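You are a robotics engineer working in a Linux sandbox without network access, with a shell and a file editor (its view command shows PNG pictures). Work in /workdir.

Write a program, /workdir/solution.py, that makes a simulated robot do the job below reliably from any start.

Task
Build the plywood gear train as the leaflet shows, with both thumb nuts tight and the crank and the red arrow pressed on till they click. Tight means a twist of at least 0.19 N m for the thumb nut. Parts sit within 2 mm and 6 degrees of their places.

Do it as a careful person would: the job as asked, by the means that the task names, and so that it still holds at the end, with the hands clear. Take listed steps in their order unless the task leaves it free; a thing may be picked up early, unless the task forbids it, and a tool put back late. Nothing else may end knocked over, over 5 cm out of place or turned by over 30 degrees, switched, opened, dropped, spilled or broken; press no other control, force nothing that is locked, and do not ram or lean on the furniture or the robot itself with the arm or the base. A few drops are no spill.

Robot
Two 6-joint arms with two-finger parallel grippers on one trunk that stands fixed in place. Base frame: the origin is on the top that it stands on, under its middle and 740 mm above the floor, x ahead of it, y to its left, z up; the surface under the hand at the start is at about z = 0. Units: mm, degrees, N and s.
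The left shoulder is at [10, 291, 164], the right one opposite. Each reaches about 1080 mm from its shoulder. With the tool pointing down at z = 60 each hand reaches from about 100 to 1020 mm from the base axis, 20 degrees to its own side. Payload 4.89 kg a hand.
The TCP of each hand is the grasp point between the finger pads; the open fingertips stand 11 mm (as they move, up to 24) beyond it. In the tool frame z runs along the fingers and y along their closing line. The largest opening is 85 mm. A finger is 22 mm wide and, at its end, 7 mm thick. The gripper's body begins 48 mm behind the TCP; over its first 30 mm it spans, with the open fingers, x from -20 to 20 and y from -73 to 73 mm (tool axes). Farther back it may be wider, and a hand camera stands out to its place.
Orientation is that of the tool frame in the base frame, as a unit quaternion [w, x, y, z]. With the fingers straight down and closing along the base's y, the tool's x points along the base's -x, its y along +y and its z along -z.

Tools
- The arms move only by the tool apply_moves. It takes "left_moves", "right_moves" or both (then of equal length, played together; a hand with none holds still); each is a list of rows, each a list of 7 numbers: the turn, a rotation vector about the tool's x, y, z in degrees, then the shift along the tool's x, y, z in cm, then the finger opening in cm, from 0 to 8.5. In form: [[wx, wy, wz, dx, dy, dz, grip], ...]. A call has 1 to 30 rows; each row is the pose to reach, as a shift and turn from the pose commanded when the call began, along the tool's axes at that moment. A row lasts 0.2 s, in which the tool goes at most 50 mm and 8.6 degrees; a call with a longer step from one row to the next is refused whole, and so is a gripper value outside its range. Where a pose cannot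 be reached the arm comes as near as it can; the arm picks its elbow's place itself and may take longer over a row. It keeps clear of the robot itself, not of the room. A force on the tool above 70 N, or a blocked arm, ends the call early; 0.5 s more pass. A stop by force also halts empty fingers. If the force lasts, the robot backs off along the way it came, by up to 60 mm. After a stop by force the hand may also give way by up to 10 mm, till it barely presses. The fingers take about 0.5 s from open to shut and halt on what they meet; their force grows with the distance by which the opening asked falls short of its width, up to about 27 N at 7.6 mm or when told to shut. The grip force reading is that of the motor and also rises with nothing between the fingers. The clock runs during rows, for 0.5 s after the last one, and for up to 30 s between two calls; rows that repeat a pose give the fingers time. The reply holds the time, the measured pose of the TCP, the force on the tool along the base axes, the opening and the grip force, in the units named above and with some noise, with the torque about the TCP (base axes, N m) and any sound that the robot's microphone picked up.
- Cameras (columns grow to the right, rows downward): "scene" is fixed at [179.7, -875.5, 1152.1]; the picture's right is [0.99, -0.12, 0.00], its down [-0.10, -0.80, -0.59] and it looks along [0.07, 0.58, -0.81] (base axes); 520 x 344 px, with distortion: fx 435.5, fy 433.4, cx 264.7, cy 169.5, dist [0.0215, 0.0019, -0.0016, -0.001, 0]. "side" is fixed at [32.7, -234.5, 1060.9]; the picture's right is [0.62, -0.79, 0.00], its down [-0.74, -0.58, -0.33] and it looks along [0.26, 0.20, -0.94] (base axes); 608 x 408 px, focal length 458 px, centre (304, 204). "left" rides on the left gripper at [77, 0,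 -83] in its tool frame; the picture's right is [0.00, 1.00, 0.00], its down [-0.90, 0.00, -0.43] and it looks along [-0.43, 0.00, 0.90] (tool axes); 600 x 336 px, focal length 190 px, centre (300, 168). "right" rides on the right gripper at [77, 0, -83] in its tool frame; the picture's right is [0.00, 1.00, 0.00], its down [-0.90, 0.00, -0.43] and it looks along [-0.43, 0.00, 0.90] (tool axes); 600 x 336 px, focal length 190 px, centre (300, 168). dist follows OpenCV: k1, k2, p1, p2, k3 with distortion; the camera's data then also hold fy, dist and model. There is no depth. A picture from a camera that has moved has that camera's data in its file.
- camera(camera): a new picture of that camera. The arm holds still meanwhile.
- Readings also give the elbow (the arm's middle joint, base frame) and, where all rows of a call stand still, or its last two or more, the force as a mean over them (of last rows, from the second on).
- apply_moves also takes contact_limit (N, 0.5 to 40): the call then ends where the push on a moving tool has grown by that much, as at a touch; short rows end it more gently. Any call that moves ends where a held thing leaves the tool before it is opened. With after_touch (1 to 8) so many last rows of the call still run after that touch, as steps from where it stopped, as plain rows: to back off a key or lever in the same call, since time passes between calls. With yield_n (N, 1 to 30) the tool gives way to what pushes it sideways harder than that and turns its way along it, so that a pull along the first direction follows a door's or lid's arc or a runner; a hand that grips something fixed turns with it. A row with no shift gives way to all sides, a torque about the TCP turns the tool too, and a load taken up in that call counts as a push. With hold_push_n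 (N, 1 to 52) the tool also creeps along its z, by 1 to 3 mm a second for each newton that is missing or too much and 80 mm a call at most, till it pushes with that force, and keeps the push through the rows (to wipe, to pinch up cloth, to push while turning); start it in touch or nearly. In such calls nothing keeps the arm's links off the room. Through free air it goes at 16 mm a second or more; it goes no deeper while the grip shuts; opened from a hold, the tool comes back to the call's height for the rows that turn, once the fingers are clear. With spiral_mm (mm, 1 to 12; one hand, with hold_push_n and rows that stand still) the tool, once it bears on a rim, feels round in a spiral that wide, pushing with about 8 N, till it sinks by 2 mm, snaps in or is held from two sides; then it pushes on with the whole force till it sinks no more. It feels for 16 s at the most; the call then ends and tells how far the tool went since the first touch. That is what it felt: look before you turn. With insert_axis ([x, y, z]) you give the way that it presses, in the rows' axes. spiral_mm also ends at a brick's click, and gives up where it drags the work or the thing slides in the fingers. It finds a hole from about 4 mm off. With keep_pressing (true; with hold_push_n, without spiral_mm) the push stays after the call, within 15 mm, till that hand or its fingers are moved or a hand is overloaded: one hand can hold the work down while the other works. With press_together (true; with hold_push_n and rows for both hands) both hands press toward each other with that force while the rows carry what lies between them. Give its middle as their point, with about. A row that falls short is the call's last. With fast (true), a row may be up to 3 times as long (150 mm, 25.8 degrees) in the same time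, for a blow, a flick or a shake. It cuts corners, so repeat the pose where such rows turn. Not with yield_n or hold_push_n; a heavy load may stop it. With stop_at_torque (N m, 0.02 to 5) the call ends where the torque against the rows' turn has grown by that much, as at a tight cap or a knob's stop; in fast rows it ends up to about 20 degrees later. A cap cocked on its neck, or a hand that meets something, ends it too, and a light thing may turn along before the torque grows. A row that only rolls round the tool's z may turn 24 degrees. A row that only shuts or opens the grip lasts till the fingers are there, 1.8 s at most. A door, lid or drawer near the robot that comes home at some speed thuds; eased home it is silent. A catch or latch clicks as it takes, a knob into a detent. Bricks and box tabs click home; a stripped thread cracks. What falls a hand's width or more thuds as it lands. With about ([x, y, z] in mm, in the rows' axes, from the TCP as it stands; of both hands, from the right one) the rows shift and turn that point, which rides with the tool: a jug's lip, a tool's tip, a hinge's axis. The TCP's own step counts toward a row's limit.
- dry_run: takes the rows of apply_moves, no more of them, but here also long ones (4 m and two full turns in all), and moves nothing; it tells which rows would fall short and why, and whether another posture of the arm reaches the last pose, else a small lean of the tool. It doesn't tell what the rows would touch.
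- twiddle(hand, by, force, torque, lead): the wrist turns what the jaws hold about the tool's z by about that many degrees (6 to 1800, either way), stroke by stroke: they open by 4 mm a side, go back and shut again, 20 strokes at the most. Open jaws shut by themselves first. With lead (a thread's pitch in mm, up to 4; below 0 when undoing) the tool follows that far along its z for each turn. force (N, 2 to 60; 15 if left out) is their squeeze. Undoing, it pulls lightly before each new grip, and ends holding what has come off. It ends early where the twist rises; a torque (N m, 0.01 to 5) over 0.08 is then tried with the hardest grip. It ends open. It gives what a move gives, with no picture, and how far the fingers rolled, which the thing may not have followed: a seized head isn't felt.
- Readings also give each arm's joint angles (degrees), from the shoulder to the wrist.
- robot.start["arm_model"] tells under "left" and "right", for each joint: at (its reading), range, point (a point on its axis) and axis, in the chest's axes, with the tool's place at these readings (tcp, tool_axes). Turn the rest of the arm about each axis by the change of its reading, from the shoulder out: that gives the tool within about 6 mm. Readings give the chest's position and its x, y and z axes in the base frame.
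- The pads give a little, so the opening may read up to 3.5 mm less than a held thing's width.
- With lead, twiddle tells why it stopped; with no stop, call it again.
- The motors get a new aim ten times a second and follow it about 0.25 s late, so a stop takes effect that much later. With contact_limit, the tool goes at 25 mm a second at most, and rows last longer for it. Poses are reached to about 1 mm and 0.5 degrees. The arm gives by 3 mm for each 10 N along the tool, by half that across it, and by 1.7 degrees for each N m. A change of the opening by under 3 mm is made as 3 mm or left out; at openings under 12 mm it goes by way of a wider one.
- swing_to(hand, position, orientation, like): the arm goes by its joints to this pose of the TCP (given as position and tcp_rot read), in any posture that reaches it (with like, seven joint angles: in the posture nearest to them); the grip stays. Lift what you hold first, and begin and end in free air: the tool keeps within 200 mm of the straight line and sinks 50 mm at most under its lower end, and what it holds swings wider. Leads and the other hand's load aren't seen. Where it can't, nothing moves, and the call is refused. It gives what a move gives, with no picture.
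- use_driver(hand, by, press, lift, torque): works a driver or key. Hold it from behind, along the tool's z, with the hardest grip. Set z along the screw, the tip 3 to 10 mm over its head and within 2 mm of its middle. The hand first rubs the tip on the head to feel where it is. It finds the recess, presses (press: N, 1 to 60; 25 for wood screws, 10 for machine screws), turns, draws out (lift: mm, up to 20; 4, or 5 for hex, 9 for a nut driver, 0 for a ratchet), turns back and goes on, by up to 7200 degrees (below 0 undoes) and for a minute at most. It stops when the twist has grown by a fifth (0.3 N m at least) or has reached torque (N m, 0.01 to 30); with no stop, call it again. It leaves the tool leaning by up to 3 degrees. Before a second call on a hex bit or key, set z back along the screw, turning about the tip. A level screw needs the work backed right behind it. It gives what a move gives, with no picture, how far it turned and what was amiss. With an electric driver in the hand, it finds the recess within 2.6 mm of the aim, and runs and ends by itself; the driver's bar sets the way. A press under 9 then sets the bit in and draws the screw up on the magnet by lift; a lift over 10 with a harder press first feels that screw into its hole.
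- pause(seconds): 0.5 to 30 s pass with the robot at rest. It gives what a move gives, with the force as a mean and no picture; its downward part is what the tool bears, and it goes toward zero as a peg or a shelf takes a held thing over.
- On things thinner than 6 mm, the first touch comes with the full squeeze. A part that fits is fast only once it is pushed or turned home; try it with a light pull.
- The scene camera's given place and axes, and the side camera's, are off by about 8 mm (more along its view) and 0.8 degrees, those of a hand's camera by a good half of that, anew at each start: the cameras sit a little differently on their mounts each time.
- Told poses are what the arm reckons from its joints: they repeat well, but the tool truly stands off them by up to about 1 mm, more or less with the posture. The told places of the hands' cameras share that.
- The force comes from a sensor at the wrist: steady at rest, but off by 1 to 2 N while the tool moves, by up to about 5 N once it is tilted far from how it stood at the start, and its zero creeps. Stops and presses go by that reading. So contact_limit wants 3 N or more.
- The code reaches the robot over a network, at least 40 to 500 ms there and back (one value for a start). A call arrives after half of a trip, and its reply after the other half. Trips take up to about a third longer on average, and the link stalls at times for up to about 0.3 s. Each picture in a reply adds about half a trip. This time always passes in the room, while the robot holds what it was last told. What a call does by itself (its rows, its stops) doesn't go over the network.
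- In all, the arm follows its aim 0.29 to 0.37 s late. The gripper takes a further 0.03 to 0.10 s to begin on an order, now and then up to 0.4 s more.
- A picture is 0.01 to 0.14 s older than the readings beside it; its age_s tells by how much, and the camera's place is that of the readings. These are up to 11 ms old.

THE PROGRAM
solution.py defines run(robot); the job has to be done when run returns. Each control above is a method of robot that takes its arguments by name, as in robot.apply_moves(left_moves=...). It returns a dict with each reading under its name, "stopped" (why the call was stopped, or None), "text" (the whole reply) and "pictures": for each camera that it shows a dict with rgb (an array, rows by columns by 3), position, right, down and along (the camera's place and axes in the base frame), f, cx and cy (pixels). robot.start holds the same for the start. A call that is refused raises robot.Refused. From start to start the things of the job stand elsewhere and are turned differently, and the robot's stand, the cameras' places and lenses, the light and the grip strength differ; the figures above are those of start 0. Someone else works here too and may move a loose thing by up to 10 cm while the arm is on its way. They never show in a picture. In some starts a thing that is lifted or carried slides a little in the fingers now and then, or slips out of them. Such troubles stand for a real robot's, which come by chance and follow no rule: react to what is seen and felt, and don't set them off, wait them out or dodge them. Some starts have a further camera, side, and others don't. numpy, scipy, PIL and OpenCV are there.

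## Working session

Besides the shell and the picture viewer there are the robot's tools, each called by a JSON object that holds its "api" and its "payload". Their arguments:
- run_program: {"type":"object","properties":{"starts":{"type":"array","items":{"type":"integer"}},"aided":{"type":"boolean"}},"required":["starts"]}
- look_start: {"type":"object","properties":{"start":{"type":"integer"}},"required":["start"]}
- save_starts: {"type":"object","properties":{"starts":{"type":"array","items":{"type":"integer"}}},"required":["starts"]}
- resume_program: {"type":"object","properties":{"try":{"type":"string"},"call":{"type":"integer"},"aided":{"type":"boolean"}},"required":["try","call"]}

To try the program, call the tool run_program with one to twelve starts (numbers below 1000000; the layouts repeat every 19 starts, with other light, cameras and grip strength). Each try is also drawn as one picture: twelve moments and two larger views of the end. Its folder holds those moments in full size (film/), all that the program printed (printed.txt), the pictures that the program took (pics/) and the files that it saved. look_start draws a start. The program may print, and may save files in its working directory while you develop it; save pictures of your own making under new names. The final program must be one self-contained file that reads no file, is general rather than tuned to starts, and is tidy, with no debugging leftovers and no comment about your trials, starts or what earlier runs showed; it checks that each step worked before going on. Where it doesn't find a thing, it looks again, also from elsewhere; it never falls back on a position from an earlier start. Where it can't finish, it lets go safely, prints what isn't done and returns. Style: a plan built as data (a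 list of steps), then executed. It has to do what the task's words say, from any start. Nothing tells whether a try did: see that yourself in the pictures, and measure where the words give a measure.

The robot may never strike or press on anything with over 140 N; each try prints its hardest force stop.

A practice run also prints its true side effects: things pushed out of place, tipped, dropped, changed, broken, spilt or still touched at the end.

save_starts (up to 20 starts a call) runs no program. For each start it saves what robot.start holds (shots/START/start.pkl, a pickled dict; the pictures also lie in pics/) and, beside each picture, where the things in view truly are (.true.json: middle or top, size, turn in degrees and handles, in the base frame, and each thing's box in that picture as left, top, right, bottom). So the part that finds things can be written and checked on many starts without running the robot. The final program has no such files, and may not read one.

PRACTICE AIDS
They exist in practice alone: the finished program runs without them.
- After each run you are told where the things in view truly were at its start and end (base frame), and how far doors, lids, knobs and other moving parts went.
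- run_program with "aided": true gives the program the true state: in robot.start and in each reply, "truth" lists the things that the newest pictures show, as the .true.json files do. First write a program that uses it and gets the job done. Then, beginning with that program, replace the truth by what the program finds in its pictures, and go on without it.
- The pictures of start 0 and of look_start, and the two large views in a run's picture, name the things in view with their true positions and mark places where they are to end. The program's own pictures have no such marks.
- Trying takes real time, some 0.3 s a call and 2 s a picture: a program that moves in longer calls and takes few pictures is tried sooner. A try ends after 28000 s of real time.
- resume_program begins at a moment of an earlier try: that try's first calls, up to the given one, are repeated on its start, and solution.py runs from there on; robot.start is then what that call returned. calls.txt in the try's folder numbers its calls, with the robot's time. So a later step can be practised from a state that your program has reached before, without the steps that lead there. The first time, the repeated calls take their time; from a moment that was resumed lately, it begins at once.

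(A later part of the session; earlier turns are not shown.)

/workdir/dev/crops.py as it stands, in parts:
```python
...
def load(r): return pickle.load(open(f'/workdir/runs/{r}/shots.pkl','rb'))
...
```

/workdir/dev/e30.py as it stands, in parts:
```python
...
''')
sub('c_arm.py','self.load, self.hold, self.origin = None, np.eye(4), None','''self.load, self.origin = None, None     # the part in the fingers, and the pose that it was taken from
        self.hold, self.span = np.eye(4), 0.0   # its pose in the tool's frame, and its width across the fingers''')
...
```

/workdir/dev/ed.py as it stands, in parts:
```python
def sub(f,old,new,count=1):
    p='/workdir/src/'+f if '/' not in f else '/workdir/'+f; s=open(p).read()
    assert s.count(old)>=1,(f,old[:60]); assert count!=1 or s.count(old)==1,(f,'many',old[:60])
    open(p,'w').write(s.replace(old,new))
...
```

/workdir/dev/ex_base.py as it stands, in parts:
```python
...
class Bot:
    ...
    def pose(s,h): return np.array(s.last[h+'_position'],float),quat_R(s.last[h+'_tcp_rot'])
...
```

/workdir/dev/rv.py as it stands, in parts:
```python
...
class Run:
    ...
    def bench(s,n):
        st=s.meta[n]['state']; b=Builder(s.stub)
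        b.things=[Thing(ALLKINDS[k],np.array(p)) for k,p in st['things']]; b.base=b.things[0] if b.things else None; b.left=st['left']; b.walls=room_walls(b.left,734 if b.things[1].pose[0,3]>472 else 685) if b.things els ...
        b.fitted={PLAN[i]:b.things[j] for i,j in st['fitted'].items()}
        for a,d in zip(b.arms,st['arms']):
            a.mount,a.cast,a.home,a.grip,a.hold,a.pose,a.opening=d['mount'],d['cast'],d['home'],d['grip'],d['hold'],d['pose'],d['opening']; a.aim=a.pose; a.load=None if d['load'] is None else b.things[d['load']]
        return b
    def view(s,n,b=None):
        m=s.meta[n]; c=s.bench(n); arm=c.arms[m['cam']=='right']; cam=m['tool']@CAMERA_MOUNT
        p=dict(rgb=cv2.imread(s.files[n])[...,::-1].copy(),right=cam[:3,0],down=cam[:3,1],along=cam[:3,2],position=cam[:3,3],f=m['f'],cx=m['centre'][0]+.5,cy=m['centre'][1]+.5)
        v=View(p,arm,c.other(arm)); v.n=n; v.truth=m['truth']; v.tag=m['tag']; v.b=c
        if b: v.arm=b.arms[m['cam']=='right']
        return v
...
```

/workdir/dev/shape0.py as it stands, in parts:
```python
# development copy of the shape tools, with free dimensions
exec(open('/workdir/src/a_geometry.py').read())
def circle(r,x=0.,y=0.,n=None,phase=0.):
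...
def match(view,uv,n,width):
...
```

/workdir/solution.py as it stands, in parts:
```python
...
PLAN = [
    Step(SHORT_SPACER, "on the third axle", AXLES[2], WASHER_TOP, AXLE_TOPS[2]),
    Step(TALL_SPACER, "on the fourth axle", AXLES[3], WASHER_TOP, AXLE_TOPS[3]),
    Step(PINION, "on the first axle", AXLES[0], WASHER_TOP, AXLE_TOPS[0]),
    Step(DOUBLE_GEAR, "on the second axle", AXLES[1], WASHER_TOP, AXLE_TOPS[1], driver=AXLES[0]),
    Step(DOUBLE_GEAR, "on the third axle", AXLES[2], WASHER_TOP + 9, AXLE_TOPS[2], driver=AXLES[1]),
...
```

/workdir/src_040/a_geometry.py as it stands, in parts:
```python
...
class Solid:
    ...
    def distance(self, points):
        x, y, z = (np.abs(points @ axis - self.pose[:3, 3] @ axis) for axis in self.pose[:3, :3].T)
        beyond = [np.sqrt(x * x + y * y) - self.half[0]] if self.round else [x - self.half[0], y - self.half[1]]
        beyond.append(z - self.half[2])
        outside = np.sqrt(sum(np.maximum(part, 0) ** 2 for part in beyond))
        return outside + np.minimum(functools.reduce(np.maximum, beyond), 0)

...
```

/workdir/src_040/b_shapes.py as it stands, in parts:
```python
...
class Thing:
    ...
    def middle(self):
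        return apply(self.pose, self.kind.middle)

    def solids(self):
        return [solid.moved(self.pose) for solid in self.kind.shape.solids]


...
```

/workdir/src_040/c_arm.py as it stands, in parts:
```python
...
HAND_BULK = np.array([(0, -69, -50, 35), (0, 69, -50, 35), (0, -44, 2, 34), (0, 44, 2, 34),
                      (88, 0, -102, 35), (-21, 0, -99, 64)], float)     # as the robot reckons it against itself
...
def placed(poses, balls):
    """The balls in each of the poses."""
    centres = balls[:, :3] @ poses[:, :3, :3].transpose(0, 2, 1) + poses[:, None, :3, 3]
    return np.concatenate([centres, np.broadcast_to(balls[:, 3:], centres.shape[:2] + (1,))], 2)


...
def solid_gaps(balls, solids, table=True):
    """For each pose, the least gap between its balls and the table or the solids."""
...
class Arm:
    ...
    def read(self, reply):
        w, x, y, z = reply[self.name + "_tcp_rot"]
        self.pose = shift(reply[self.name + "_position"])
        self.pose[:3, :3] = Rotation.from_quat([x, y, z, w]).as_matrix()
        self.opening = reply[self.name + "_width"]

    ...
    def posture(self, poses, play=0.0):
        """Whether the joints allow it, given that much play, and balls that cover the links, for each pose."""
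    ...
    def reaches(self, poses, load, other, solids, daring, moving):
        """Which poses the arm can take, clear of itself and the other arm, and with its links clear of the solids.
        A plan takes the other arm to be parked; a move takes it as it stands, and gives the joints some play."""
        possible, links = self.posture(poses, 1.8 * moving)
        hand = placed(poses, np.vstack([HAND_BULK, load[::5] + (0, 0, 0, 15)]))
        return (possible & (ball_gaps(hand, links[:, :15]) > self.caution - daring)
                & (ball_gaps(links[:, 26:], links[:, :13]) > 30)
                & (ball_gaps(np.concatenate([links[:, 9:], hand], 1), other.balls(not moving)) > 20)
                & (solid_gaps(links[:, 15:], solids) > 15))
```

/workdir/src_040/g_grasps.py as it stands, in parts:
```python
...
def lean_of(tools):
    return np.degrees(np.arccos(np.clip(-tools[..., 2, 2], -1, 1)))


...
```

```bash
cd /workdir; grep -n -i "hardest" runs/03[5-9]*/log.txt | cut -c1-60 | awk -F: '{print $1}' | uniq -c; n=$(grep -n -i -m1 "hardest" runs/039_start273/log.txt | cut -d: -f1); sed -n "$((n-22)),$((n+10))p" runs/039_start273/log.txt | cut -c1-620
```

```text
    278 runs/035_start228/log.txt
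    197 runs/035_start229/log.txt
     33 runs/035_start230/log.txt
    289 runs/039_start273/log.txt
  #156 309s  l1  p[237.7 464.9 159.9]  w0.0 
 spot 158 0.53 drive pinion c[349.33 434.68  12.1 ] yaw -119.7 tilt 102.2 ~err[-0.7 -0.3  1.1] yaw -87 tilt 102
  #159 312s  l4  p[367.6 429.9 135.7]  w0.0 
 spot 161 0.54 drive pinion c[349.31 434.51  11.72] yaw -122.5 tilt 102.1 ~err[-0.7 -0.5  0.7] yaw -87 tilt 102
  #162 317s  l8  p[340.9 464.7  62.2]  w0.0 
  #165 320s  l2  p[335.7 463.3  62. ]  w0.0 
  #168 323s  l3  p[347.  466.5  61.9]  w0.0 
 spot 170 0.71 drive pinion c[349.3  434.66  11.53] yaw 92.4 tilt 101.2 ~err[-0.7 -0.3  0.5] yaw -87 tilt 102
 round 4 drive pinion c[349.31 434.66  11.51] yaw 92.5 tilt 101.3 ~err[-0.7 -0.3  0.5] yaw -87 tilt 102
   sups walk_round [0.53] [0.3, 0.31, 0.5, 0.34, 0.38]
 move left interim lean 19/61 worth 0.78 width 14 open 22 daring 0 goal [455.17 261.44   8.75] tilt 30
  #171 328s  l1  p[346.8 466.3  61.7]  w22.1 
  #172 332s  l16  p[354.9 453.  122.2]  w22.1 
  #175 dry_run every row is in reach
  #176 340s  l29 contact=6.0 p[347.7 439.9  34.1]  w22.1 
   felt False miss [ 0.5 -0.6  0.3] 
  #177 342s  l1  p[347.7 440.   34.4]  w13.6 
   sups seize [0.43, 0.5] 
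  #178 343s  l4  p[354.3 453.6 122.5]  w13.6 
  #179 350s  l30  p[395.5 416.4 207.9]  w13.6 
  #180 355s  l21  p[447.9 264.4 134.9]  w13.6 
 load 182 sup 0.48 d [0.3 0.5 0. ] [ 0.   0.1 -0.6] drive pinion c[470.03 270.64 129.2 ] yaw 120.6 tilt 30.0 ~err[-1.  -0.4  0.2] yaw -56 tilt 30
  #183 364s  l30 contact=4 p[447.9 264.6  62.5] F[-0.9  1.6 -0.2] T[-0.1  -0.16 -0.21] w13.6 the left forearm leant on something, up to 74 N | hardest press of base, trunk or arm so far: 73 N | stops so far: 1 | stopped in row 30 (left hand): the arm was blocked (forearm on something outside); the commanded pose is now the measured one
   felt True miss [ 0.1  0.2 21.5] h 22.8
  #184 365s  l1  p[447.9 264.7  62.4] F[-0.9  1.4  0. ] T[-0.09 -0.14 -0.18] w24.3 hardest press of base, trunk or arm so far: 73 N | stops so far: 1
  #185 367s  l4  p[447.7 264.9 152.9] F[-1.   0.7 -0.4] T[-0.03 -0.19 -0.11] w24.3 hardest press of base, trunk or arm so far: 73 N | stops so far: 1
  #186 370s  l8  p[448.2 258.  180.7] F[ 0.4 -0.6 -0.3] T[0.07 0.04 0.  ] w24.3 hardest press of base, trunk or arm so far: 73 N | stops so far: 1
 spot 188 0.64 drive pinion c[449.98 259.37  34.25] yaw 122.1 tilt 0.0 ~err[-0.  -0.6  0.3] yaw -58 tilt 0
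  #189 373s  l3  p[466.2 268.2 158.2] F[ 0.2 -0.8  0.7] T[ 0.1  -0.01 -0.02] w24.3 hardest press of base, trunk or arm so far: 73 N | stops so far: 1
 spot 191 0.71 drive pinion c[450.02 259.33  34.25] yaw 122.2 tilt 0.0 ~err[ 0.  -0.7  0.2] yaw -58 tilt 0
  #192 376s  l2  p[421.6 244.1 110.4] F[ 0.9 -0.5  1.4] T[ 0.07  0.06 -0.01] w24.3 hardest press of base, trunk or arm so far: 73 N | stops so far: 1
  #195 380s  l10  p[455.  228.  110.5] F[-0.1 -0.9  0.6] T[ 0.11 -0.05  0.01] w24.3 hardest press of base, trunk or arm so far: 73 N | stops so far: 1
  #198 384s  l9  p[481.7 253.6 110.7] F[-0.1 -0.4  0.9] T[ 0.06 -0.01  0.02] w24.3 hardest press of base, trunk or arm so far: 73 N | stops so far: 1
```

```bash
cd /workdir; export OMP_NUM_THREADS=1 OPENBLAS_NUM_THREADS=1; for r in 228 229 230; do grep -i -m1 "hardest" runs/035_start$r/log.txt | cut -c1-330; done; grep -l "leant" runs/0*/log.txt; grep -h "leant" runs/0*/log.txt | cut -c1-220; cat > dev/y3.py <<'E'
exec(open('/workdir/dev/rv.py').read())
r=Run('039_start273'); b=r.bench(182); arm=b.arms[0]
T=arm.pose.copy(); print(T.round(2),lean_of(T),'left',b.left,'root',arm.root)
for z in (134.9,90,62.5,41):
    T[2,3]=z; ok,L=arm.posture(T[None]); L=L[0]
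    S=b.solids(arm.load)
    G=np.array([s.distance(L[:,:3])-L[:,3] for s in S])
    print('z',z,ok)
    for i in range(9,len(L)):
        j=G[:,i].argmin()
        if z==62.5: print('  ',i,L[i].round(),'gap %.0f'%G[j,i],'solid',j,S[j].pose[:3,3].round(),S[j].half.round(),'table %.0f'%(L[i,2]-L[i,3]))
print([(t.kind.name,t.middle.round().tolist()) for t in b.things])
E
python dev/y3.py; ls runs/039_start273/film
```

```text
  #95 192s  l3 hold_pu=8 spiral_=4 insert_=[-0.  0.  1.] p[265.3 -34.9  44.9] F[-0.2  0.4  1.1] T[ 0.01  0.05 -0.01] w18.2 the left tool went since the first touch: [-2.9, 0.1, -41.9] | stops so far: 1, the hardest at 70 N | stopped in row 3 (left hand): the force on the tool passed its limit at 70 N (the readings are from after
  #146 291s  l20 contact=8.0 p[304.4 101.7  71.7] F[-0.9 -0.1 -0.5] T[ 0.03 -0.1   0.01] w13.9 stops so far: 1, the hardest at 70 N | stopped in row 20 (left hand): the force on the tool passed its limit at 70 N (the readings are from after the stop); the commanded pose is now the measured one
  #510 1131s  r20  p[ 503.  -244.4  203.6] F[-5.3  1.6  3.7] T[-0.13 -0.83  0.11] w38.7 stops so far: 1, the hardest at 70 N | stopped in row 20 (right hand): the force on the tool passed its limit at 70 N (the readings are from after the stop); the commanded pose is now the measured one
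runs/014_start39/log.txt
runs/017_start72/log.txt
runs/039_start273/log.txt
  #157 296s  l21  p[529.5 371.6 227.1] F[-0.1 -0.2  3.9] T[-0.08 -0.34  0.  ] w30.1 the left wrist leant on something, up to 43 N | hardest press of base, trunk or arm so far: 42 N | stops so far: 1 | stopped in row 15 (
  #158 298s  l6  p[538.4 377.8 133.8] F[-0.1 -1.1  0.3] T[ 0.16 -0.02 -0.01] w30.1 the left wrist leant on something, up to 16 N | hardest press of base, trunk or arm so far: 42 N | stops so far: 1
  #171 317s  l22  p[519.5 372.1 224.5] F[ 0.5 -0.5  3. ] T[-0.01 -0.17 -0.03] w30.1 the left wrist leant on something, up to 59 N | hardest press of base, trunk or arm so far: 54 N | stops so far: 2 | stopped in row 15 (
  #185 338s  l22  p[519.7 371.2 226.4] F[-0.2 -1.   3.2] T[ 0.03 -0.27 -0.1 ] w30.1 the left wrist leant on something, up to 60 N | hardest press of base, trunk or arm so far: 57 N | stops so far: 3 | stopped in row 15 (
  #199 358s  l22  p[520.4 371.2 224.5] F[ 0.1 -0.8  4.1] T[ 0.03 -0.33 -0.1 ] w30.1 the left wrist leant on something, up to 43 N | hardest press of base, trunk or arm so far: 57 N | stops so far: 4 | stopped in row 15 (
  #213 380s  l20  p[539.7 368.6 217.3] F[-0.4 -0.7  3.8] T[ 0.01 -0.32 -0.07] w30.1 the left wrist leant on something, up to 70 N | hardest press of base, trunk or arm so far: 57 N | stops so far: 5 | stopped in row 15 (
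  #214 382s  l6  p[542.3 371.6 133.1] F[ 0.7 -0.4  0.3] T[0.08 0.11 0.02] w30.1 the left wrist leant on something, up to 19 N | hardest press of base, trunk or arm so far: 57 N | stops so far: 5
  #227 401s  l21  p[535.5 371.  221.8] F[-0.5 -0.7  4.4] T[-0.02 -0.43 -0.06] w30.1 the left wrist leant on something, up to 124 N | hardest press of base, trunk or arm so far: 57 N | stops so far: 6 | stopped in row 15 
  #139 282s  l30 contact=4 p[450.5 165.3  46.1] F[-1.  -1.1 -0.9] T[ 0.09 -0.01 -0.07] w14.0 the left wrist leant on something, up to 19 N
  #183 364s  l30 contact=4 p[447.9 264.6  62.5] F[-0.9  1.6 -0.2] T[-0.1  -0.16 -0.21] w13.6 the left forearm leant on something, up to 74 N | hardest press of base, trunk or arm so far: 73 N | stops so far: 1 | stopped 
[[ 4.300e-01  2.900e-01  8.500e-01  4.479e+02]
 [ 2.500e-01 -9.500e-01  2.000e-01  2.649e+02]
 [ 8.700e-01  1.300e-01 -4.900e-01  1.347e+02]
 [ 0.000e+00  0.000e+00  0.000e+00  1.000e+00]] 60.969387748290494 left 650.0 root [ 60.  420.  164.2]
z 134.9 [ True]
z 90 [ True]
z 62.5 [ True]
   9 [123. 253. 283.  53.] gap 65 solid 3 [ 60. 420. 118.] [ 70.  70. 118.] table 230
   10 [157. 242. 321.  53.] gap 105 solid 3 [ 60. 420. 118.] [ 70.  70. 118.] table 268
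   11 [191. 230. 359.  53.] gap 150 solid 3 [ 60. 420. 118.] [ 70.  70. 118.] table 306
   12 [225. 219. 397.  53.] gap 197 solid 3 [ 60. 420. 118.] [ 70.  70. 118.] table 344
   13 [259. 207. 435.  53.] gap 243 solid 2 [-138.    0.  550.] [162.  25. 450.] table 382
   14 [293. 196. 472.  53.] gap 265 solid 2 [-138.    0.  550.] [162.  25. 450.] table 419
   15 [312. 250. 472.  60.] gap 273 solid 3 [ 60. 420. 118.] [ 70.  70. 118.] table 412
   16 [331. 307. 472.  60.] gap 259 solid 7 [825.   0. 820.] [ 175. 1200.  680.] table 412
   17 [319. 325. 416.  42.] gap 232 solid 3 [ 60. 420. 118.] [ 70.  70. 118.] table 374
   18 [307. 329. 370.  42.] gap 194 solid 3 [ 60. 420. 118.] [ 70.  70. 118.] table 328
   19 [294. 333. 325.  42.] gap 159 solid 3 [ 60. 420. 118.] [ 70.  70. 118.] table 283
   20 [281. 338. 279.  42.] gap 130 solid 3 [ 60. 420. 118.] [ 70.  70. 118.] table 237
   21 [269. 342. 233.  42.] gap 111 solid 3 [ 60. 420. 118.] [ 70.  70. 118.] table 191
   22 [256. 346. 188.  42.] gap 97 solid 3 [ 60. 420. 118.] [ 70.  70. 118.] table 146
   23 [243. 351. 142.  42.] gap 78 solid 32 [305. 341.  28.] [18. 18.  3.] table 100
   24 [231. 355.  96.  42.] gap 35 solid 26 [169. 363.  14.] [29. 29.  3.] table 54
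   25 [236. 371.  96.  44.] gap 36 solid 26 [169. 363.  14.] [29. 29.  3.] table 52
   26 [212. 300.  96.  44.] gap 36 solid 17 [270. 290.   8.] [125.  90.   8.] table 52
   27 [191. 238.  96.  44.] gap 36 solid 17 [270. 290.   8.] [125.  90.   8.] table 52
   28 [216. 226. 138.  42.] gap 80 solid 17 [270. 290.   8.] [125.  90.   8.] table 96
   29 [242. 217. 180.  46.] gap 104 solid 13 [281. 114.  47.] [ 3.  3. 27.] table 134
   30 [225. 213. 190.  44.] gap 116 solid 13 [281. 114.  47.] [ 3.  3. 27.] table 146
   31 [280. 226. 158.  42.] gap 95 solid 13 [281. 114.  47.] [ 3.  3. 27.] table 116
z 41 [ True]
[('base', [292.0, 3.0, 37.0]), ('leaflet', [562.0, -44.0, 131.0]), ('gear board', [270.0, 290.0, 8.0]), ('bridge board', [271.0, -305.0, 15.0]), ('bridge plate', [332.0, -305.0, 28.0]), ('output gear', [160.0, 363.0, 34.0]), ('double gear', [172.0, -63.0, 8.0]), ('double gear', [305.0, 341.0, 24.0]), ('drive pinion', [349.0, 435.0, 12.0]), ('arrow', [150.0, -348.0, 6.0]), ('crank', [235.0, -321.0, 27.0]), ('thumb nut', [239.0, -431.0, 22.0]), ('thumb nut', [392.0, -186.0, 6.0]), ('pillar sleeve', [150.0, -299.0, 18.0]), ('pillar sleeve', [288.0, -276.0, 34.0]), ('short spacer', [294.0, -19.0, 27.0]), ('tall spacer', [298.0, -61.0, 31.0])]
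00_0s.png
01_45s.png
02_84s.png
03_178s.png
04_255s.png
05_364s.png
06_504s.png
07_699s.png
08_982s.png
09_1280s.png
10_1496s.png
11_1687s.png
```

```bash
cd /workdir; export OMP_NUM_THREADS=1 OPENBLAS_NUM_THREADS=1; python - <<'E'
import cv2,numpy as np
d='/workdir/runs/039_start273/film/'
ims=[cv2.resize(cv2.imread(d+f),(960,600),interpolation=cv2.INTER_CUBIC) for f in ('05_364s.png','06_504s.png')]
cv2.imwrite('/workdir/v/a.png',np.vstack(ims))
E
grep -n "#183" runs/039_start273/log.txt | cut -c1-100; ls runs/039_start273/pics | grep -v -E "left|right"; python - <<'E'
import pickle
st=pickle.load(open('/workdir/shots/7/start.pkl','rb')); print(st['arm_model']['left'])
E
```

```text
159:  #183 364s  l30 contact=4 p[447.9 264.6  62.5] F[-0.9  1.6 -0.2] T[-0.1  -0.16 -0.21] w13.6 the
000_scene.json
000_scene.png
000_side.json
000_side.png
{'at': [20.61, 12.69, 0.01, 88.43, 100.99, 89.99, 20.61], 'range': [[-170.0, 170.0], [-95.0, 112.0], [0.0, 0.0], [2.0, 164.0], [-66.0, 273.0], [-170.0, 170.0], [-175.0, 175.0]], 'point': [[60.0, 420.0, 0.0], [11.4, 290.8, 0.0], [11.4, 290.8, 0.0], [144.9, 380.6, 414.6], [505.0, 245.1, 339.0], [460.2, 126.3, 339.0], [553.6, 91.1, 238.8]], 'axis': [[0.0, 0.0, -1.0], [0.3521, 0.936, 0.0], [0.0, 0.0, 0.0], [0.3521, 0.936, 0.0], [-0.3521, -0.936, 0.0], [0.936, -0.3521, -0.0023], [0.0022, -0.0006, 1.0]], 'slides': [False, False, False, False, False, False, False], 'tcp': [553.3, 91.2, 96.7], 'tool_axes': [[-1.0, 0.0, 0.0022], [0.0, 1.0, 0.0006], [-0.0022, 0.0006, -1.0]]}
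```

View /workdir/v/a.png

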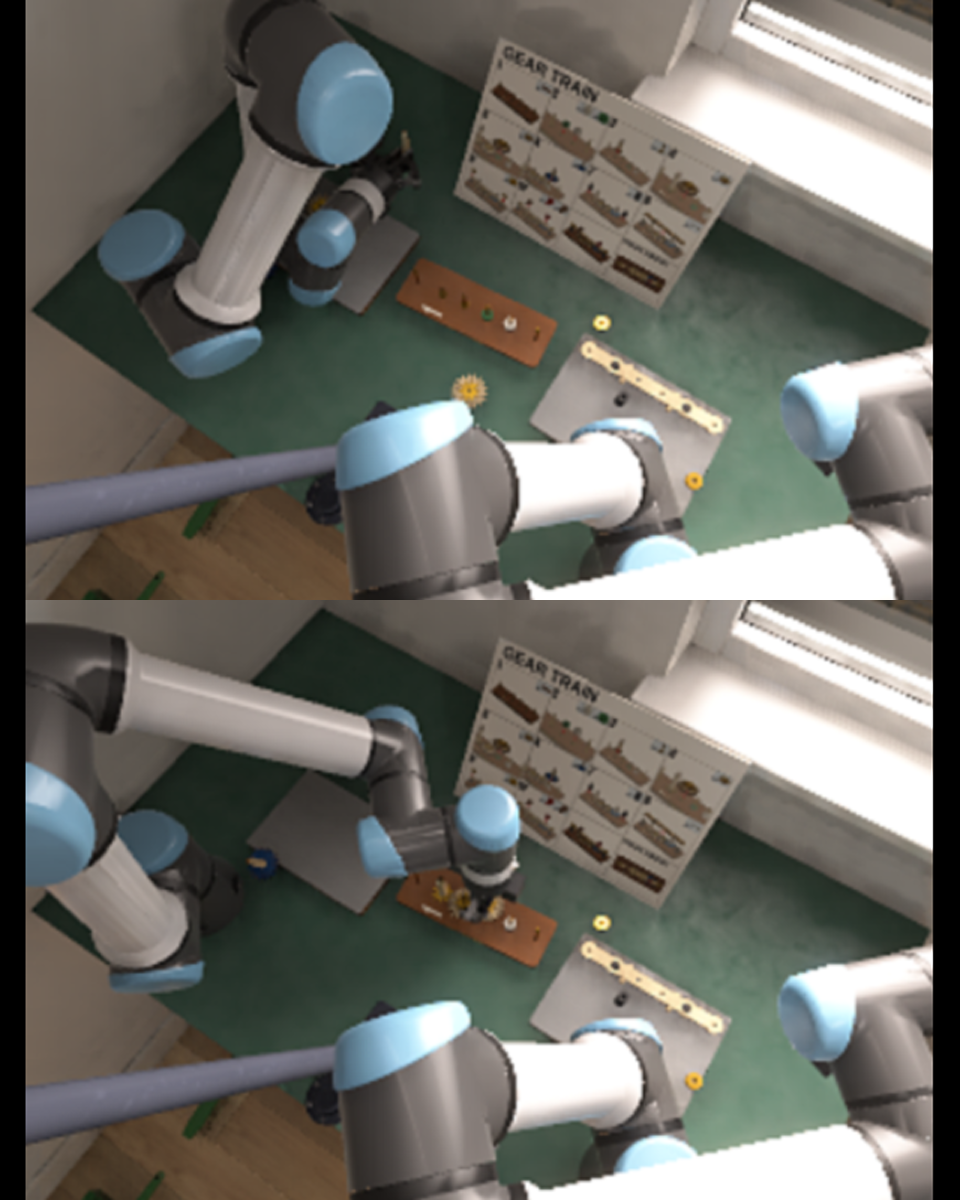

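```bash
cd /workdir; export OMP_NUM_THREADS=1 OPENBLAS_NUM_THREADS=1; cat > dev/y4.py <<'E'
exec(open('/workdir/dev/rv.py').read())
import re
rows=[]
for d in sorted(glob.glob('/workdir/runs/0[123]*')):
    if not os.path.exists(d+'/spy.pkl') or not os.path.exists(d+'/log.txt'): continue
    name=os.path.basename(d)
    try: r=Run(name)
    except Exception as e: continue
    ns=np.array(sorted(r.meta))
    for l in open(d+'/log.txt'):
        m=re.match(r'\s+#(\d+) \d+s\s+([lr])\d+ contact=\S+ p\[\s*(\S+)\s+(\S+)\s+(\S+)\s*\]',l)
        if not m: continue
        n=int(m[1]); k=ns[ns<n]
        if not len(k) or n-k[-1]>2: continue
        me=r.meta[k[-1]]
        if me['cam'][0]!=m[2] or lean_of(me['tool'])<38: continue
        try: b=r.bench(k[-1])
        except Exception: continue
        arm=b.arms[m[2]=='r']; T=me['tool'].copy(); T[:3,3]=[float(m[i]) for i in (3,4,5)]
        L=arm.posture(T[None])[1][0][15:]; S=b.solids(arm.load)[5:]
        G=np.array([L[:,2]-L[:,3]]+[s.distance(L[:,:3])-L[:,3] for s in S]); j,i=np.unravel_index(G.argmin(),G.shape)
        rows.append((G.min(),name,n,i+15,'table' if j==0 else S[j-1].half.round().tolist(),L[24-15,:3].round().tolist(),round(lean_of(T)),'LEANT' if 'leant' in l else ''))
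rows.sort()
print(len(rows))
for q in rows[:28]+[q for q in rows[28:] if q[-1]]: print('%.0f'%q[0],*q[1:])
E
python dev/y4.py; grep -n -B6 -A6 "leant" runs/017_start72/log.txt | cut -c1-200
```

```text
292
16 017_start74 367 30 [210.0, 148.0, 2.0] [501.0, -265.0, 259.0] 57 
16 019_start90 478 30 [150.0, 62.0, 65.0] [487.0, -328.0, 247.0] 60 
16 030_start149 524 31 [3.0, 3.0, 27.0] [487.0, -66.0, 226.0] 60 
16 035_start228 401 31 [4.0, 4.0, 6.0] [396.0, -191.0, 237.0] 60 
17 019_start93 410 29 [210.0, 148.0, 2.0] [469.0, -407.0, 264.0] 55 
18 031_start207 534 30 [210.0, 148.0, 2.0] [509.0, -194.0, 227.0] 65 
18 038_start259 432 29 [210.0, 148.0, 2.0] [488.0, -406.0, 232.0] 60 
18 028_start107 629 30 [150.0, 62.0, 65.0] [512.0, -202.0, 230.0] 60 
18 030_start149 550 31 [3.0, 3.0, 27.0] [498.0, -70.0, 223.0] 60 
19 018_start62 143 31 [210.0, 148.0, 2.0] [487.0, 499.0, 247.0] 60 
20 017_start72 165 25 [210.0, 148.0, 2.0] [532.0, -1.0, 227.0] 66 
20 018_start69 449 29 [210.0, 148.0, 2.0] [484.0, -413.0, 229.0] 61 
21 030_start145 694 31 [4.0, 4.0, 6.0] [465.0, -145.0, 229.0] 61 
21 031_start209 475 30 [150.0, 62.0, 65.0] [469.0, -272.0, 232.0] 60 
22 030_start149 248 30 [210.0, 148.0, 2.0] [508.0, -236.0, 252.0] 50 
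23 038_start266 469 30 [150.0, 62.0, 65.0] [468.0, -270.0, 232.0] 60 
23 030_start149 498 29 [4.0, 4.0, 6.0] [408.0, -111.0, 230.0] 60 
23 019_start88 386 30 [150.0, 62.0, 65.0] [511.0, -196.0, 234.0] 61 
23 028_start118 540 30 [210.0, 148.0, 2.0] [467.0, 341.0, 268.0] 52 
23 031_start202 415 30 [150.0, 62.0, 65.0] [512.0, -194.0, 234.0] 61 
23 037_start247 464 30 [150.0, 62.0, 65.0] [468.0, -270.0, 233.0] 60 
26 035_start228 467 30 [150.0, 62.0, 65.0] [467.0, -271.0, 234.0] 60 
27 031_start200 343 29 [3.0, 3.0, 27.0] [256.0, -125.0, 229.0] 60 
28 039_start273 671 31 [13.0, 13.0, 5.0] [323.0, -219.0, 248.0] 59 
29 031_start200 418 30 [210.0, 148.0, 2.0] [518.0, -40.0, 228.0] 60 
30 028_start107 479 30 [150.0, 62.0, 65.0] [504.0, -189.0, 232.0] 60 
30 030_start137 671 31 [210.0, 148.0, 2.0] [475.0, 579.0, 247.0] 61 
31 035_start224 195 29 [150.0, 62.0, 65.0] [504.0, 174.0, 251.0] 56 
35 039_start273 183 24 [29.0, 29.0, 3.0] [231.0, 354.0, 96.0] 61 LEANT
117-   felt False miss [-0.2  0.3  0.4] 
118-  #134 268s  l1  p[169.  547.   34.3]  w14.0 
119-  #135 270s  l4  p[185.  552.7 121.8]  w14.0 
120-   sups take [0.72, 0.71, 0.68] 
121-  #136 274s  l15  p[439.7 166.3 124.9]  w14.0 
122- load 138 sup 0.57 d [-1.2 -0.1  8.2] [ -0.  -17.8   0.1] drive pinion c[422.03 163.26  94.44] yaw -76.2 tilt 114.8 ~err[-2.  -1.7 -7.6] yaw -88 tilt 98
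123:  #139 282s  l30 contact=4 p[450.5 165.3  46.1] F[-1.  -1.1 -0.9] T[ 0.09 -0.01 -0.07] w14.0 the left wrist leant on something, up to 19 N
124-  #140 284s  l4 contact=4 p[450.7 166.2  39.6] F[-1.5 -1.1 -0.9] T[ 0.06 -0.07 -0.09] w13.6 stopped in row 4 (left hand): the force on the tool changed by as much as was asked; the commanded pose 
125-   felt True miss [-0.2 -0.   5.3] h -18.4
126-  #141 285s  l1  p[450.7 166.2  39.9]  w23.9 
127-  #142 287s  l4  p[450.  166.1 130. ]  w23.9 
128-  #143 289s  l6  p[451.  161.2 123.9]  w23.9 
129- spot 145 True drive pinion c[428.26 153.78  13.31] yaw -39.4 tilt 105.7 ~err[ 0.3 -0.2  2.3] yaw -27 tilt 102
```

```bash
cd /workdir; export OMP_NUM_THREADS=1 OPENBLAS_NUM_THREADS=1; cat >> dev/y4.py <<'E'
print('by height of the forearm end')
for q in sorted(rows,key=lambda q:q[5][2])[:16]: print('%.0f'%q[0],*q[1:])
E
python dev/y4.py | sed -n '/by height/,$p'; python - <<'E'
exec(open('/workdir/dev/rv.py').read())
r=Run('039_start273'); v=r.view(182)
for t in v.truth:
    if 'gear' in t['name'] or 'pinion' in t['name']: print({k:(np.round(x,0).tolist() if not isinstance(x,str) else x) for k,x in t.items() if k in('name','centre','yaw','tilt','size')})
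for k in sorted(r.meta):
    if 100<k<330:
        print(k,[(np.round(t['centre']).tolist(),round(t['tilt'])) for t in r.meta[k]['truth'] if t['name'] in('output gear','gear parts board')])
E
```

```text
by height of the forearm end
35 039_start273 183 24 [29.0, 29.0, 3.0] [231.0, 354.0, 96.0] 61 LEANT
53 038_start259 401 25 [135.0, 90.0, 8.0] [171.0, -301.0, 104.0] 60 
32 019_start91 169 27 [4.0, 4.0, 6.0] [218.0, 461.0, 127.0] 55 
110 037_start242 335 31 [4.0, 17.0, 6.0] [312.0, -365.0, 185.0] 40 
110 019_start90 343 31 [4.0, 17.0, 6.0] [310.0, -366.0, 185.0] 40 
110 039_start280 367 31 [4.0, 17.0, 6.0] [314.0, -365.0, 186.0] 40 
113 031_start204 358 31 [4.0, 17.0, 6.0] [316.0, -354.0, 187.0] 40 
65 039_start275 445 31 table [194.0, -637.0, 214.0] 70 
66 037_start241 347 31 table [192.0, -586.0, 214.0] 70 
66 038_start269 414 31 table [206.0, -628.0, 216.0] 70 
64 030_start132 224 29 [4.0, 4.0, 6.0] [487.0, -26.0, 217.0] 63 
65 030_start132 223 29 [4.0, 4.0, 6.0] [487.0, -27.0, 218.0] 63 
73 037_start243 177 31 table [233.0, 46.0, 220.0] 65 
78 030_start146 415 31 table [382.0, -596.0, 220.0] 60 
75 035_start230 494 30 [150.0, 1200.0, 680.0] [473.0, -555.0, 222.0] 60 
18 030_start149 550 31 [3.0, 3.0, 27.0] [498.0, -70.0, 223.0] 60 
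{'name': 'gear train base', 'centre': [292.0, 3.0, 37.0], 'size': [266.0, 90.0, 74.0], 'yaw': -84.0, 'tilt': 0}
{'name': 'drive pinion', 'centre': [471.0, 271.0, 129.0], 'size': [35.0, 34.0, 69.0], 'yaw': -56.0, 'tilt': 30}
{'name': 'double gear', 'centre': [305.0, 341.0, 24.0], 'size': [59.0, 59.0, 15.0], 'yaw': 14.0, 'tilt': 0}
{'name': 'double gear', 'centre': [172.0, -63.0, 8.0], 'size': [59.0, 59.0, 15.0], 'yaw': 125.0, 'tilt': 0}
{'name': 'output gear', 'centre': [160.0, 363.0, 35.0], 'size': [59.0, 59.0, 51.0], 'yaw': 28.0, 'tilt': 24}
{'name': 'gear parts board', 'centre': [270.0, 290.0, 8.0], 'size': [250.0, 180.0, 16.0], 'yaw': -90.0, 'tilt': 0}
102 [([160.0, 363.0, 35.0], 24)]
105 [([160.0, 363.0, 35.0], 24)]
108 [([160.0, 363.0, 35.0], 24), ([270.0, 290.0, 8.0], 0)]
112 [([160.0, 363.0, 35.0], 24), ([270.0, 290.0, 8.0], 0)]
116 [([160.0, 363.0, 35.0], 24), ([270.0, 290.0, 8.0], 0)]
123 [([160.0, 363.0, 35.0], 24)]
126 [([160.0, 363.0, 35.0], 24)]
130 [([160.0, 363.0, 35.0], 24)]
134 [([160.0, 363.0, 35.0], 24), ([270.0, 290.0, 8.0], 0)]
137 [([160.0, 363.0, 35.0], 24), ([270.0, 290.0, 8.0], 0)]
140 [([160.0, 363.0, 35.0], 24), ([270.0, 290.0, 8.0], 0)]
143 [([160.0, 363.0, 35.0], 24), ([270.0, 290.0, 8.0], 0)]
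147 [([160.0, 363.0, 35.0], 24), ([270.0, 290.0, 8.0], 0)]
158 [([160.0, 363.0, 35.0], 24), ([270.0, 290.0, 8.0], 0)]
161 [([160.0, 363.0, 35.0], 24), ([270.0, 290.0, 8.0], 0)]
164 [([160.0, 363.0, 35.0], 24), ([270.0, 290.0, 8.0], 0)]
167 [([160.0, 363.0, 35.0], 24), ([270.0, 290.0, 8.0], 0)]
170 [([160.0, 363.0, 35.0], 24), ([270.0, 290.0, 8.0], 0)]
174 [([160.0, 363.0, 35.0], 24), ([270.0, 290.0, 8.0], 0)]
182 [([160.0, 363.0, 35.0], 24), ([270.0, 290.0, 8.0], 0)]
188 [([157.0, 363.0, 34.0], 22), ([270.0, 290.0, 8.0], 0)]
191 [([157.0, 363.0, 34.0], 22), ([270.0, 290.0, 8.0], 0)]
194 [([157.0, 363.0, 34.0], 22), ([270.0, 290.0, 8.0], 0)]
197 [([157.0, 363.0, 34.0], 22), ([270.0, 290.0, 8.0], 0)]
200 [([157.0, 363.0, 34.0], 22), ([270.0, 290.0, 8.0], 0)]
204 [([157.0, 363.0, 34.0], 22), ([270.0, 290.0, 8.0], 0)]
211 [([157.0, 363.0, 34.0], 22), ([270.0, 290.0, 8.0], 0)]
214 [([157.0, 363.0, 34.0], 22), ([270.0, 290.0, 8.0], 0)]
218 [([157.0, 363.0, 34.0], 22), ([270.0, 290.0, 8.0], 0)]
223 [([157.0, 363.0, 34.0], 22), ([270.0, 290.0, 8.0], 0)]
227 [([157.0, 363.0, 34.0], 22), ([270.0, 290.0, 8.0], 0)]
234 [([157.0, 363.0, 34.0], 22), ([270.0, 290.0, 8.0], 0)]
237 [([157.0, 363.0, 34.0], 22), ([270.0, 290.0, 8.0], 0)]
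244 [([157.0, 363.0, 34.0], 22), ([270.0, 290.0, 8.0], 0)]
249 [([157.0, 363.0, 34.0], 22), ([270.0, 290.0, 8.0], 0)]
253 [([157.0, 363.0, 34.0], 22), ([270.0, 290.0, 8.0], 0)]
260 [([157.0, 363.0, 34.0], 21)]
263 [([157.0, 363.0, 34.0], 21)]
268 [([157.0, 363.0, 34.0], 21)]
272 [([157.0, 363.0, 34.0], 21), ([270.0, 290.0, 8.0], 0)]
275 [([157.0, 363.0, 34.0], 21), ([270.0, 290.0, 8.0], 0)]
278 [([157.0, 363.0, 34.0], 21), ([270.0, 290.0, 8.0], 0)]
281 [([157.0, 363.0, 34.0], 21), ([270.0, 290.0, 8.0], 0)]
285 [([157.0, 363.0, 34.0], 21), ([270.0, 290.0, 8.0], 0)]
293 [([305.0, 256.0, 132.0], 0), ([270.0, 290.0, 8.0], 0)]
299 [([306.0, 255.0, 41.0], 0), ([270.0, 290.0, 8.0], 0)]
302 [([306.0, 255.0, 41.0], 0), ([270.0, 290.0, 8.0], 0)]
305 [([306.0, 255.0, 41.0], 0), ([270.0, 290.0, 8.0], 0)]
309 [([306.0, 255.0, 41.0], 0), ([270.0, 290.0, 8.0], 0)]
313 [([306.0, 255.0, 41.0], 0), ([270.0, 290.0, 8.0], 0)]
320 [([298.0, -61.0, 134.0], 0)]
323 [([298.0, -61.0, 91.0], 0)]
328 [([298.0, -61.0, 65.0], 0)]
```

```bash
cd /workdir; export OMP_NUM_THREADS=1 OPENBLAS_NUM_THREADS=1; cat > dev/y5.py <<'E'
exec(open('/workdir/dev/rv.py').read())
import re
rows=[]
for d in sorted(glob.glob('/workdir/runs/03[3-9]*')):
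    if not os.path.exists(d+'/spy.pkl') or not os.path.exists(d+'/log.txt'): continue
    name=os.path.basename(d); r=Run(name); ns=np.array(sorted(r.meta)); P=[]
    for l in open(d+'/log.txt'):
        m=re.match(r'\s+#(\d+) \d+s\s+([lr])\d+ contact=\S+ p\[\s*(\S+)\s+(\S+)\s+(\S+)\s*\]',l)
        if not m: continue
        n=int(m[1]); k=ns[ns<n]
        if not len(k) or n-k[-1]>2 or r.meta[k[-1]]['cam'][0]!=m[2]: continue
        T=r.meta[k[-1]]['tool'].copy(); T[:3,3]=[float(m[i]) for i in (3,4,5)]; P.append((k[-1],T,'LEANT' if 'leant' in l else 'move'))
    P+=[(k,r.meta[k]['tool'],'look') for k in ns[2:]]
    for k,T,tag in P:
        b=r.bench(k)
        if len(b.things)<2: continue
        arm=b.arms[r.meta[k]['cam']=='right']; L=arm.posture(T[None])[1]; stub=2*L[:,24:25]-L[:,23:24]
        rows.append((solid_gaps(stub,b.solids(arm.load))[0],name,k,tag,stub[0,0].round().tolist()))
rows.sort(); print(len(rows))
for q in rows[:14]: print('%.0f'%q[0],*q[1:])
E
python dev/y5.py
```

```text
12012
-10 039_start273 182 LEANT [218.0, 359.0, 50.0, 42.0]
0 039_start272 191 look [185.0, 552.0, 333.0, 42.0]
1 035_start234 163 look [180.0, 539.0, 328.0, 42.0]
2 037_start254 35 look [277.0, 594.0, 429.0, 42.0]
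3 034_start216 35 look [275.0, 593.0, 429.0, 42.0]
3 035_start226 35 look [276.0, 593.0, 429.0, 42.0]
3 038_start265 413 look [236.0, 549.0, 391.0, 42.0]
4 035_start234 150 look [217.0, 536.0, 350.0, 42.0]
5 035_start233 139 look [279.0, 767.0, 351.0, 42.0]
6 035_start228 35 look [239.0, 542.0, 422.0, 42.0]
6 037_start255 35 look [238.0, 542.0, 422.0, 42.0]
6 038_start264 35 look [273.0, 602.0, 429.0, 42.0]
7 039_start273 35 look [276.0, 601.0, 429.0, 42.0]
7 039_start280 698 look [236.0, 545.0, 390.0, 42.0]
```

```bash
cd /workdir; export OMP_NUM_THREADS=1 OPENBLAS_NUM_THREADS=1; python - <<'E'
exec(open('/workdir/dev/ed.py').read())
sub('c_arm.py','''        hand = placed(poses, np.vstack([HAND_BULK, load[::5] + (0, 0, 0, 15)]))
''','''        hand = placed(poses, np.vstack([HAND_BULK, load[::5] + (0, 0, 0, 15)]))
        stub = 2 * links[:, 24:25] - links[:, 23:24] - (0, 0, 0, 12)    # the forearm stands out beyond the wrist
''')
sub('c_arm.py','''(solid_gaps(links[:, 15:], solids) > 15))''','''(solid_gaps(np.concatenate([links[:, 15:], stub], 1), solids) > 15))''')
p='/workdir/src/a_geometry.py'; s=open(p).read()
open(p,'w').write('''"""Builds the plywood gear train.

PLAN, at the end of the file, lists the parts and their seats in the leaflet's order. The hand cameras find
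each part by fitting its shape to the pictures; a hand takes it, sees how it lies in the fingers, and feels
it down its pin. Each step is checked by sight, by twist or by its click, and is tried again if it went wrong.
"""
'''+s)
E
python dev/build.py; head -9 solution.py; awk 'length>120' solution.py; python dev/p2.py > /tmp/p2_after5.txt;  diff <(sed -E 's/[0-9]+s//g' /tmp/p2_after4.txt) <(sed -E 's/[0-9]+s//g' /tmp/p2_after5.txt) | cut -c1-260; cat dev/x_rand.py
```

```text
"""Builds the plywood gear train.

PLAN, at the end of the file, lists the parts and their seats in the leaflet's order. The hand cameras find
each part by fitting its shape to the pictures; a hand takes it, sees how it lies in the fingers, and feels
it down its pin. Each step is checked by sight, by twist or by its click, and is tried again if it went wrong.
"""
import collections
import contextlib
import functools
# development only: practice drops on the way and forced drags
BASES={12:[321,-31],18:[287,-57]}
INJ={}
def injected(b):
    if not INJ:
        c=[t for t in b.robot.start['truth'] if 'base' in t['name']][0]['centre'][:2]
        rng=np.random.default_rng(int(np.asarray(b.robot.start['pictures']['left']['rgb']).sum())); INJ['rng']=rng
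        plain=NOINJ and any(norm(np.subtract(p,c))<3 for p in BASES.values())
        INJ['drop']=[] if plain else list(rng.choice(13,NDROP,replace=False)); INJ['drag']=[] if plain else list(rng.choice([0,1,3,4,6,7,9,10,11,12],NDRAG,replace=False))
        print('INJECT',INJ['drop'],INJ['drag'])
    return INJ
NOINJ,NDROP,NDRAG=True,2,1
def now(b): return next(i for i,s in enumerate(PLAN) if s not in b.done)
_carry=Handler.carry
def carry(self,arm,tool,above):
    I=injected(self); i=now(self)
    if i in I['drop']:
        way=self.route(arm,backed(tool,above,True))
        if way is not None:
            I['drop'].remove(i); k=max(1,int(len(way)*I['rng'].random())); self.follow(arm,way[:k])
            print('DROP',PLAN[i],'at',self.robot.n,arm.pose[:3,3])
            part,arm.load=arm.load,None
            self.set_grip(arm,arm.span+12); self.set_grip(arm,0); arm.load=part
            self.call('pause',seconds=.5)
    _carry(self,arm,tool,above)
Handler.carry=carry
_choose=Planner.choose_move
def choose_move(self,part,seat):
    I=injected(self); i=now(self)
    if i in I['drag']: I['drag'].remove(i); print('FORCED DRAG',part.kind.name,part.middle); return None
    return _choose(self,part,seat)
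Planner.choose_move=choose_move
_drag=Handler.drag
def drag(self,part):
    _drag(self,part); print(' dragged to',part.middle)
Handler.drag=drag
```

```bash
cd /workdir && ls && wc -l solution.py && md5sum solution.py && python -c "import ast;ast.parse(open('solution.py').read());print('ok')" && sed -n 1,60p solution.py
```

```text
dev
pics
runs
shots
solution.py
src
src_017
src_018
src_019
src_029
src_031
src_031b
src_033
src_035
src_037
src_039
src_040
start0
v
2477 solution.py
6ddafa37af33eee01a13274b37c74da0  solution.py
ok
"""Builds the plywood gear train.

PLAN, at the end of the file, lists the parts and their seats in the leaflet's order. The hand cameras find
each part by fitting its shape to the pictures; a hand takes it, sees how it lies in the fingers, and feels
it down its pin. Each step is checked by sight, by twist or by its click, and is tried again if it went wrong.
"""
import collections
import contextlib
import functools
import itertools
import math
import random
from dataclasses import dataclass, field

import cv2
import numpy as np
from scipy.spatial.transform import Rotation

# ----------------------------------------------------------------------------
# Geometry. Lengths are in mm, angles in degrees, poses are 4 x 4 matrices.
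# ----------------------------------------------------------------------------

X, Y, Z = np.eye(3)


def unit(v):
    v = np.asarray(v, float)
    return v / (np.linalg.norm(v, axis=-1, keepdims=True) + 1e-12)


def norm(v):
    return float(np.linalg.norm(v))


def wrap(angle, period=360.0):
    return (angle + period / 2) % period - period / 2


def heading(v):
    return math.degrees(math.atan2(v[1], v[0]))


def toward(angle):
    return np.array([math.cos(math.radians(angle)), math.sin(math.radians(angle)), 0.0])


def between(a, b):
    return math.degrees(math.acos(np.clip(unit(a) @ unit(b), -1, 1)))


def shift(*offset):
    pose = np.eye(4)
    pose[:3, 3] = np.ravel(offset)
    return pose


def turn(vector):
    """The pose turned by a rotation vector."""
    pose = np.eye(4)
    pose[:3, :3] = cv2.Rodrigues(np.radians(np.asarray(vector, float)))[0]
```

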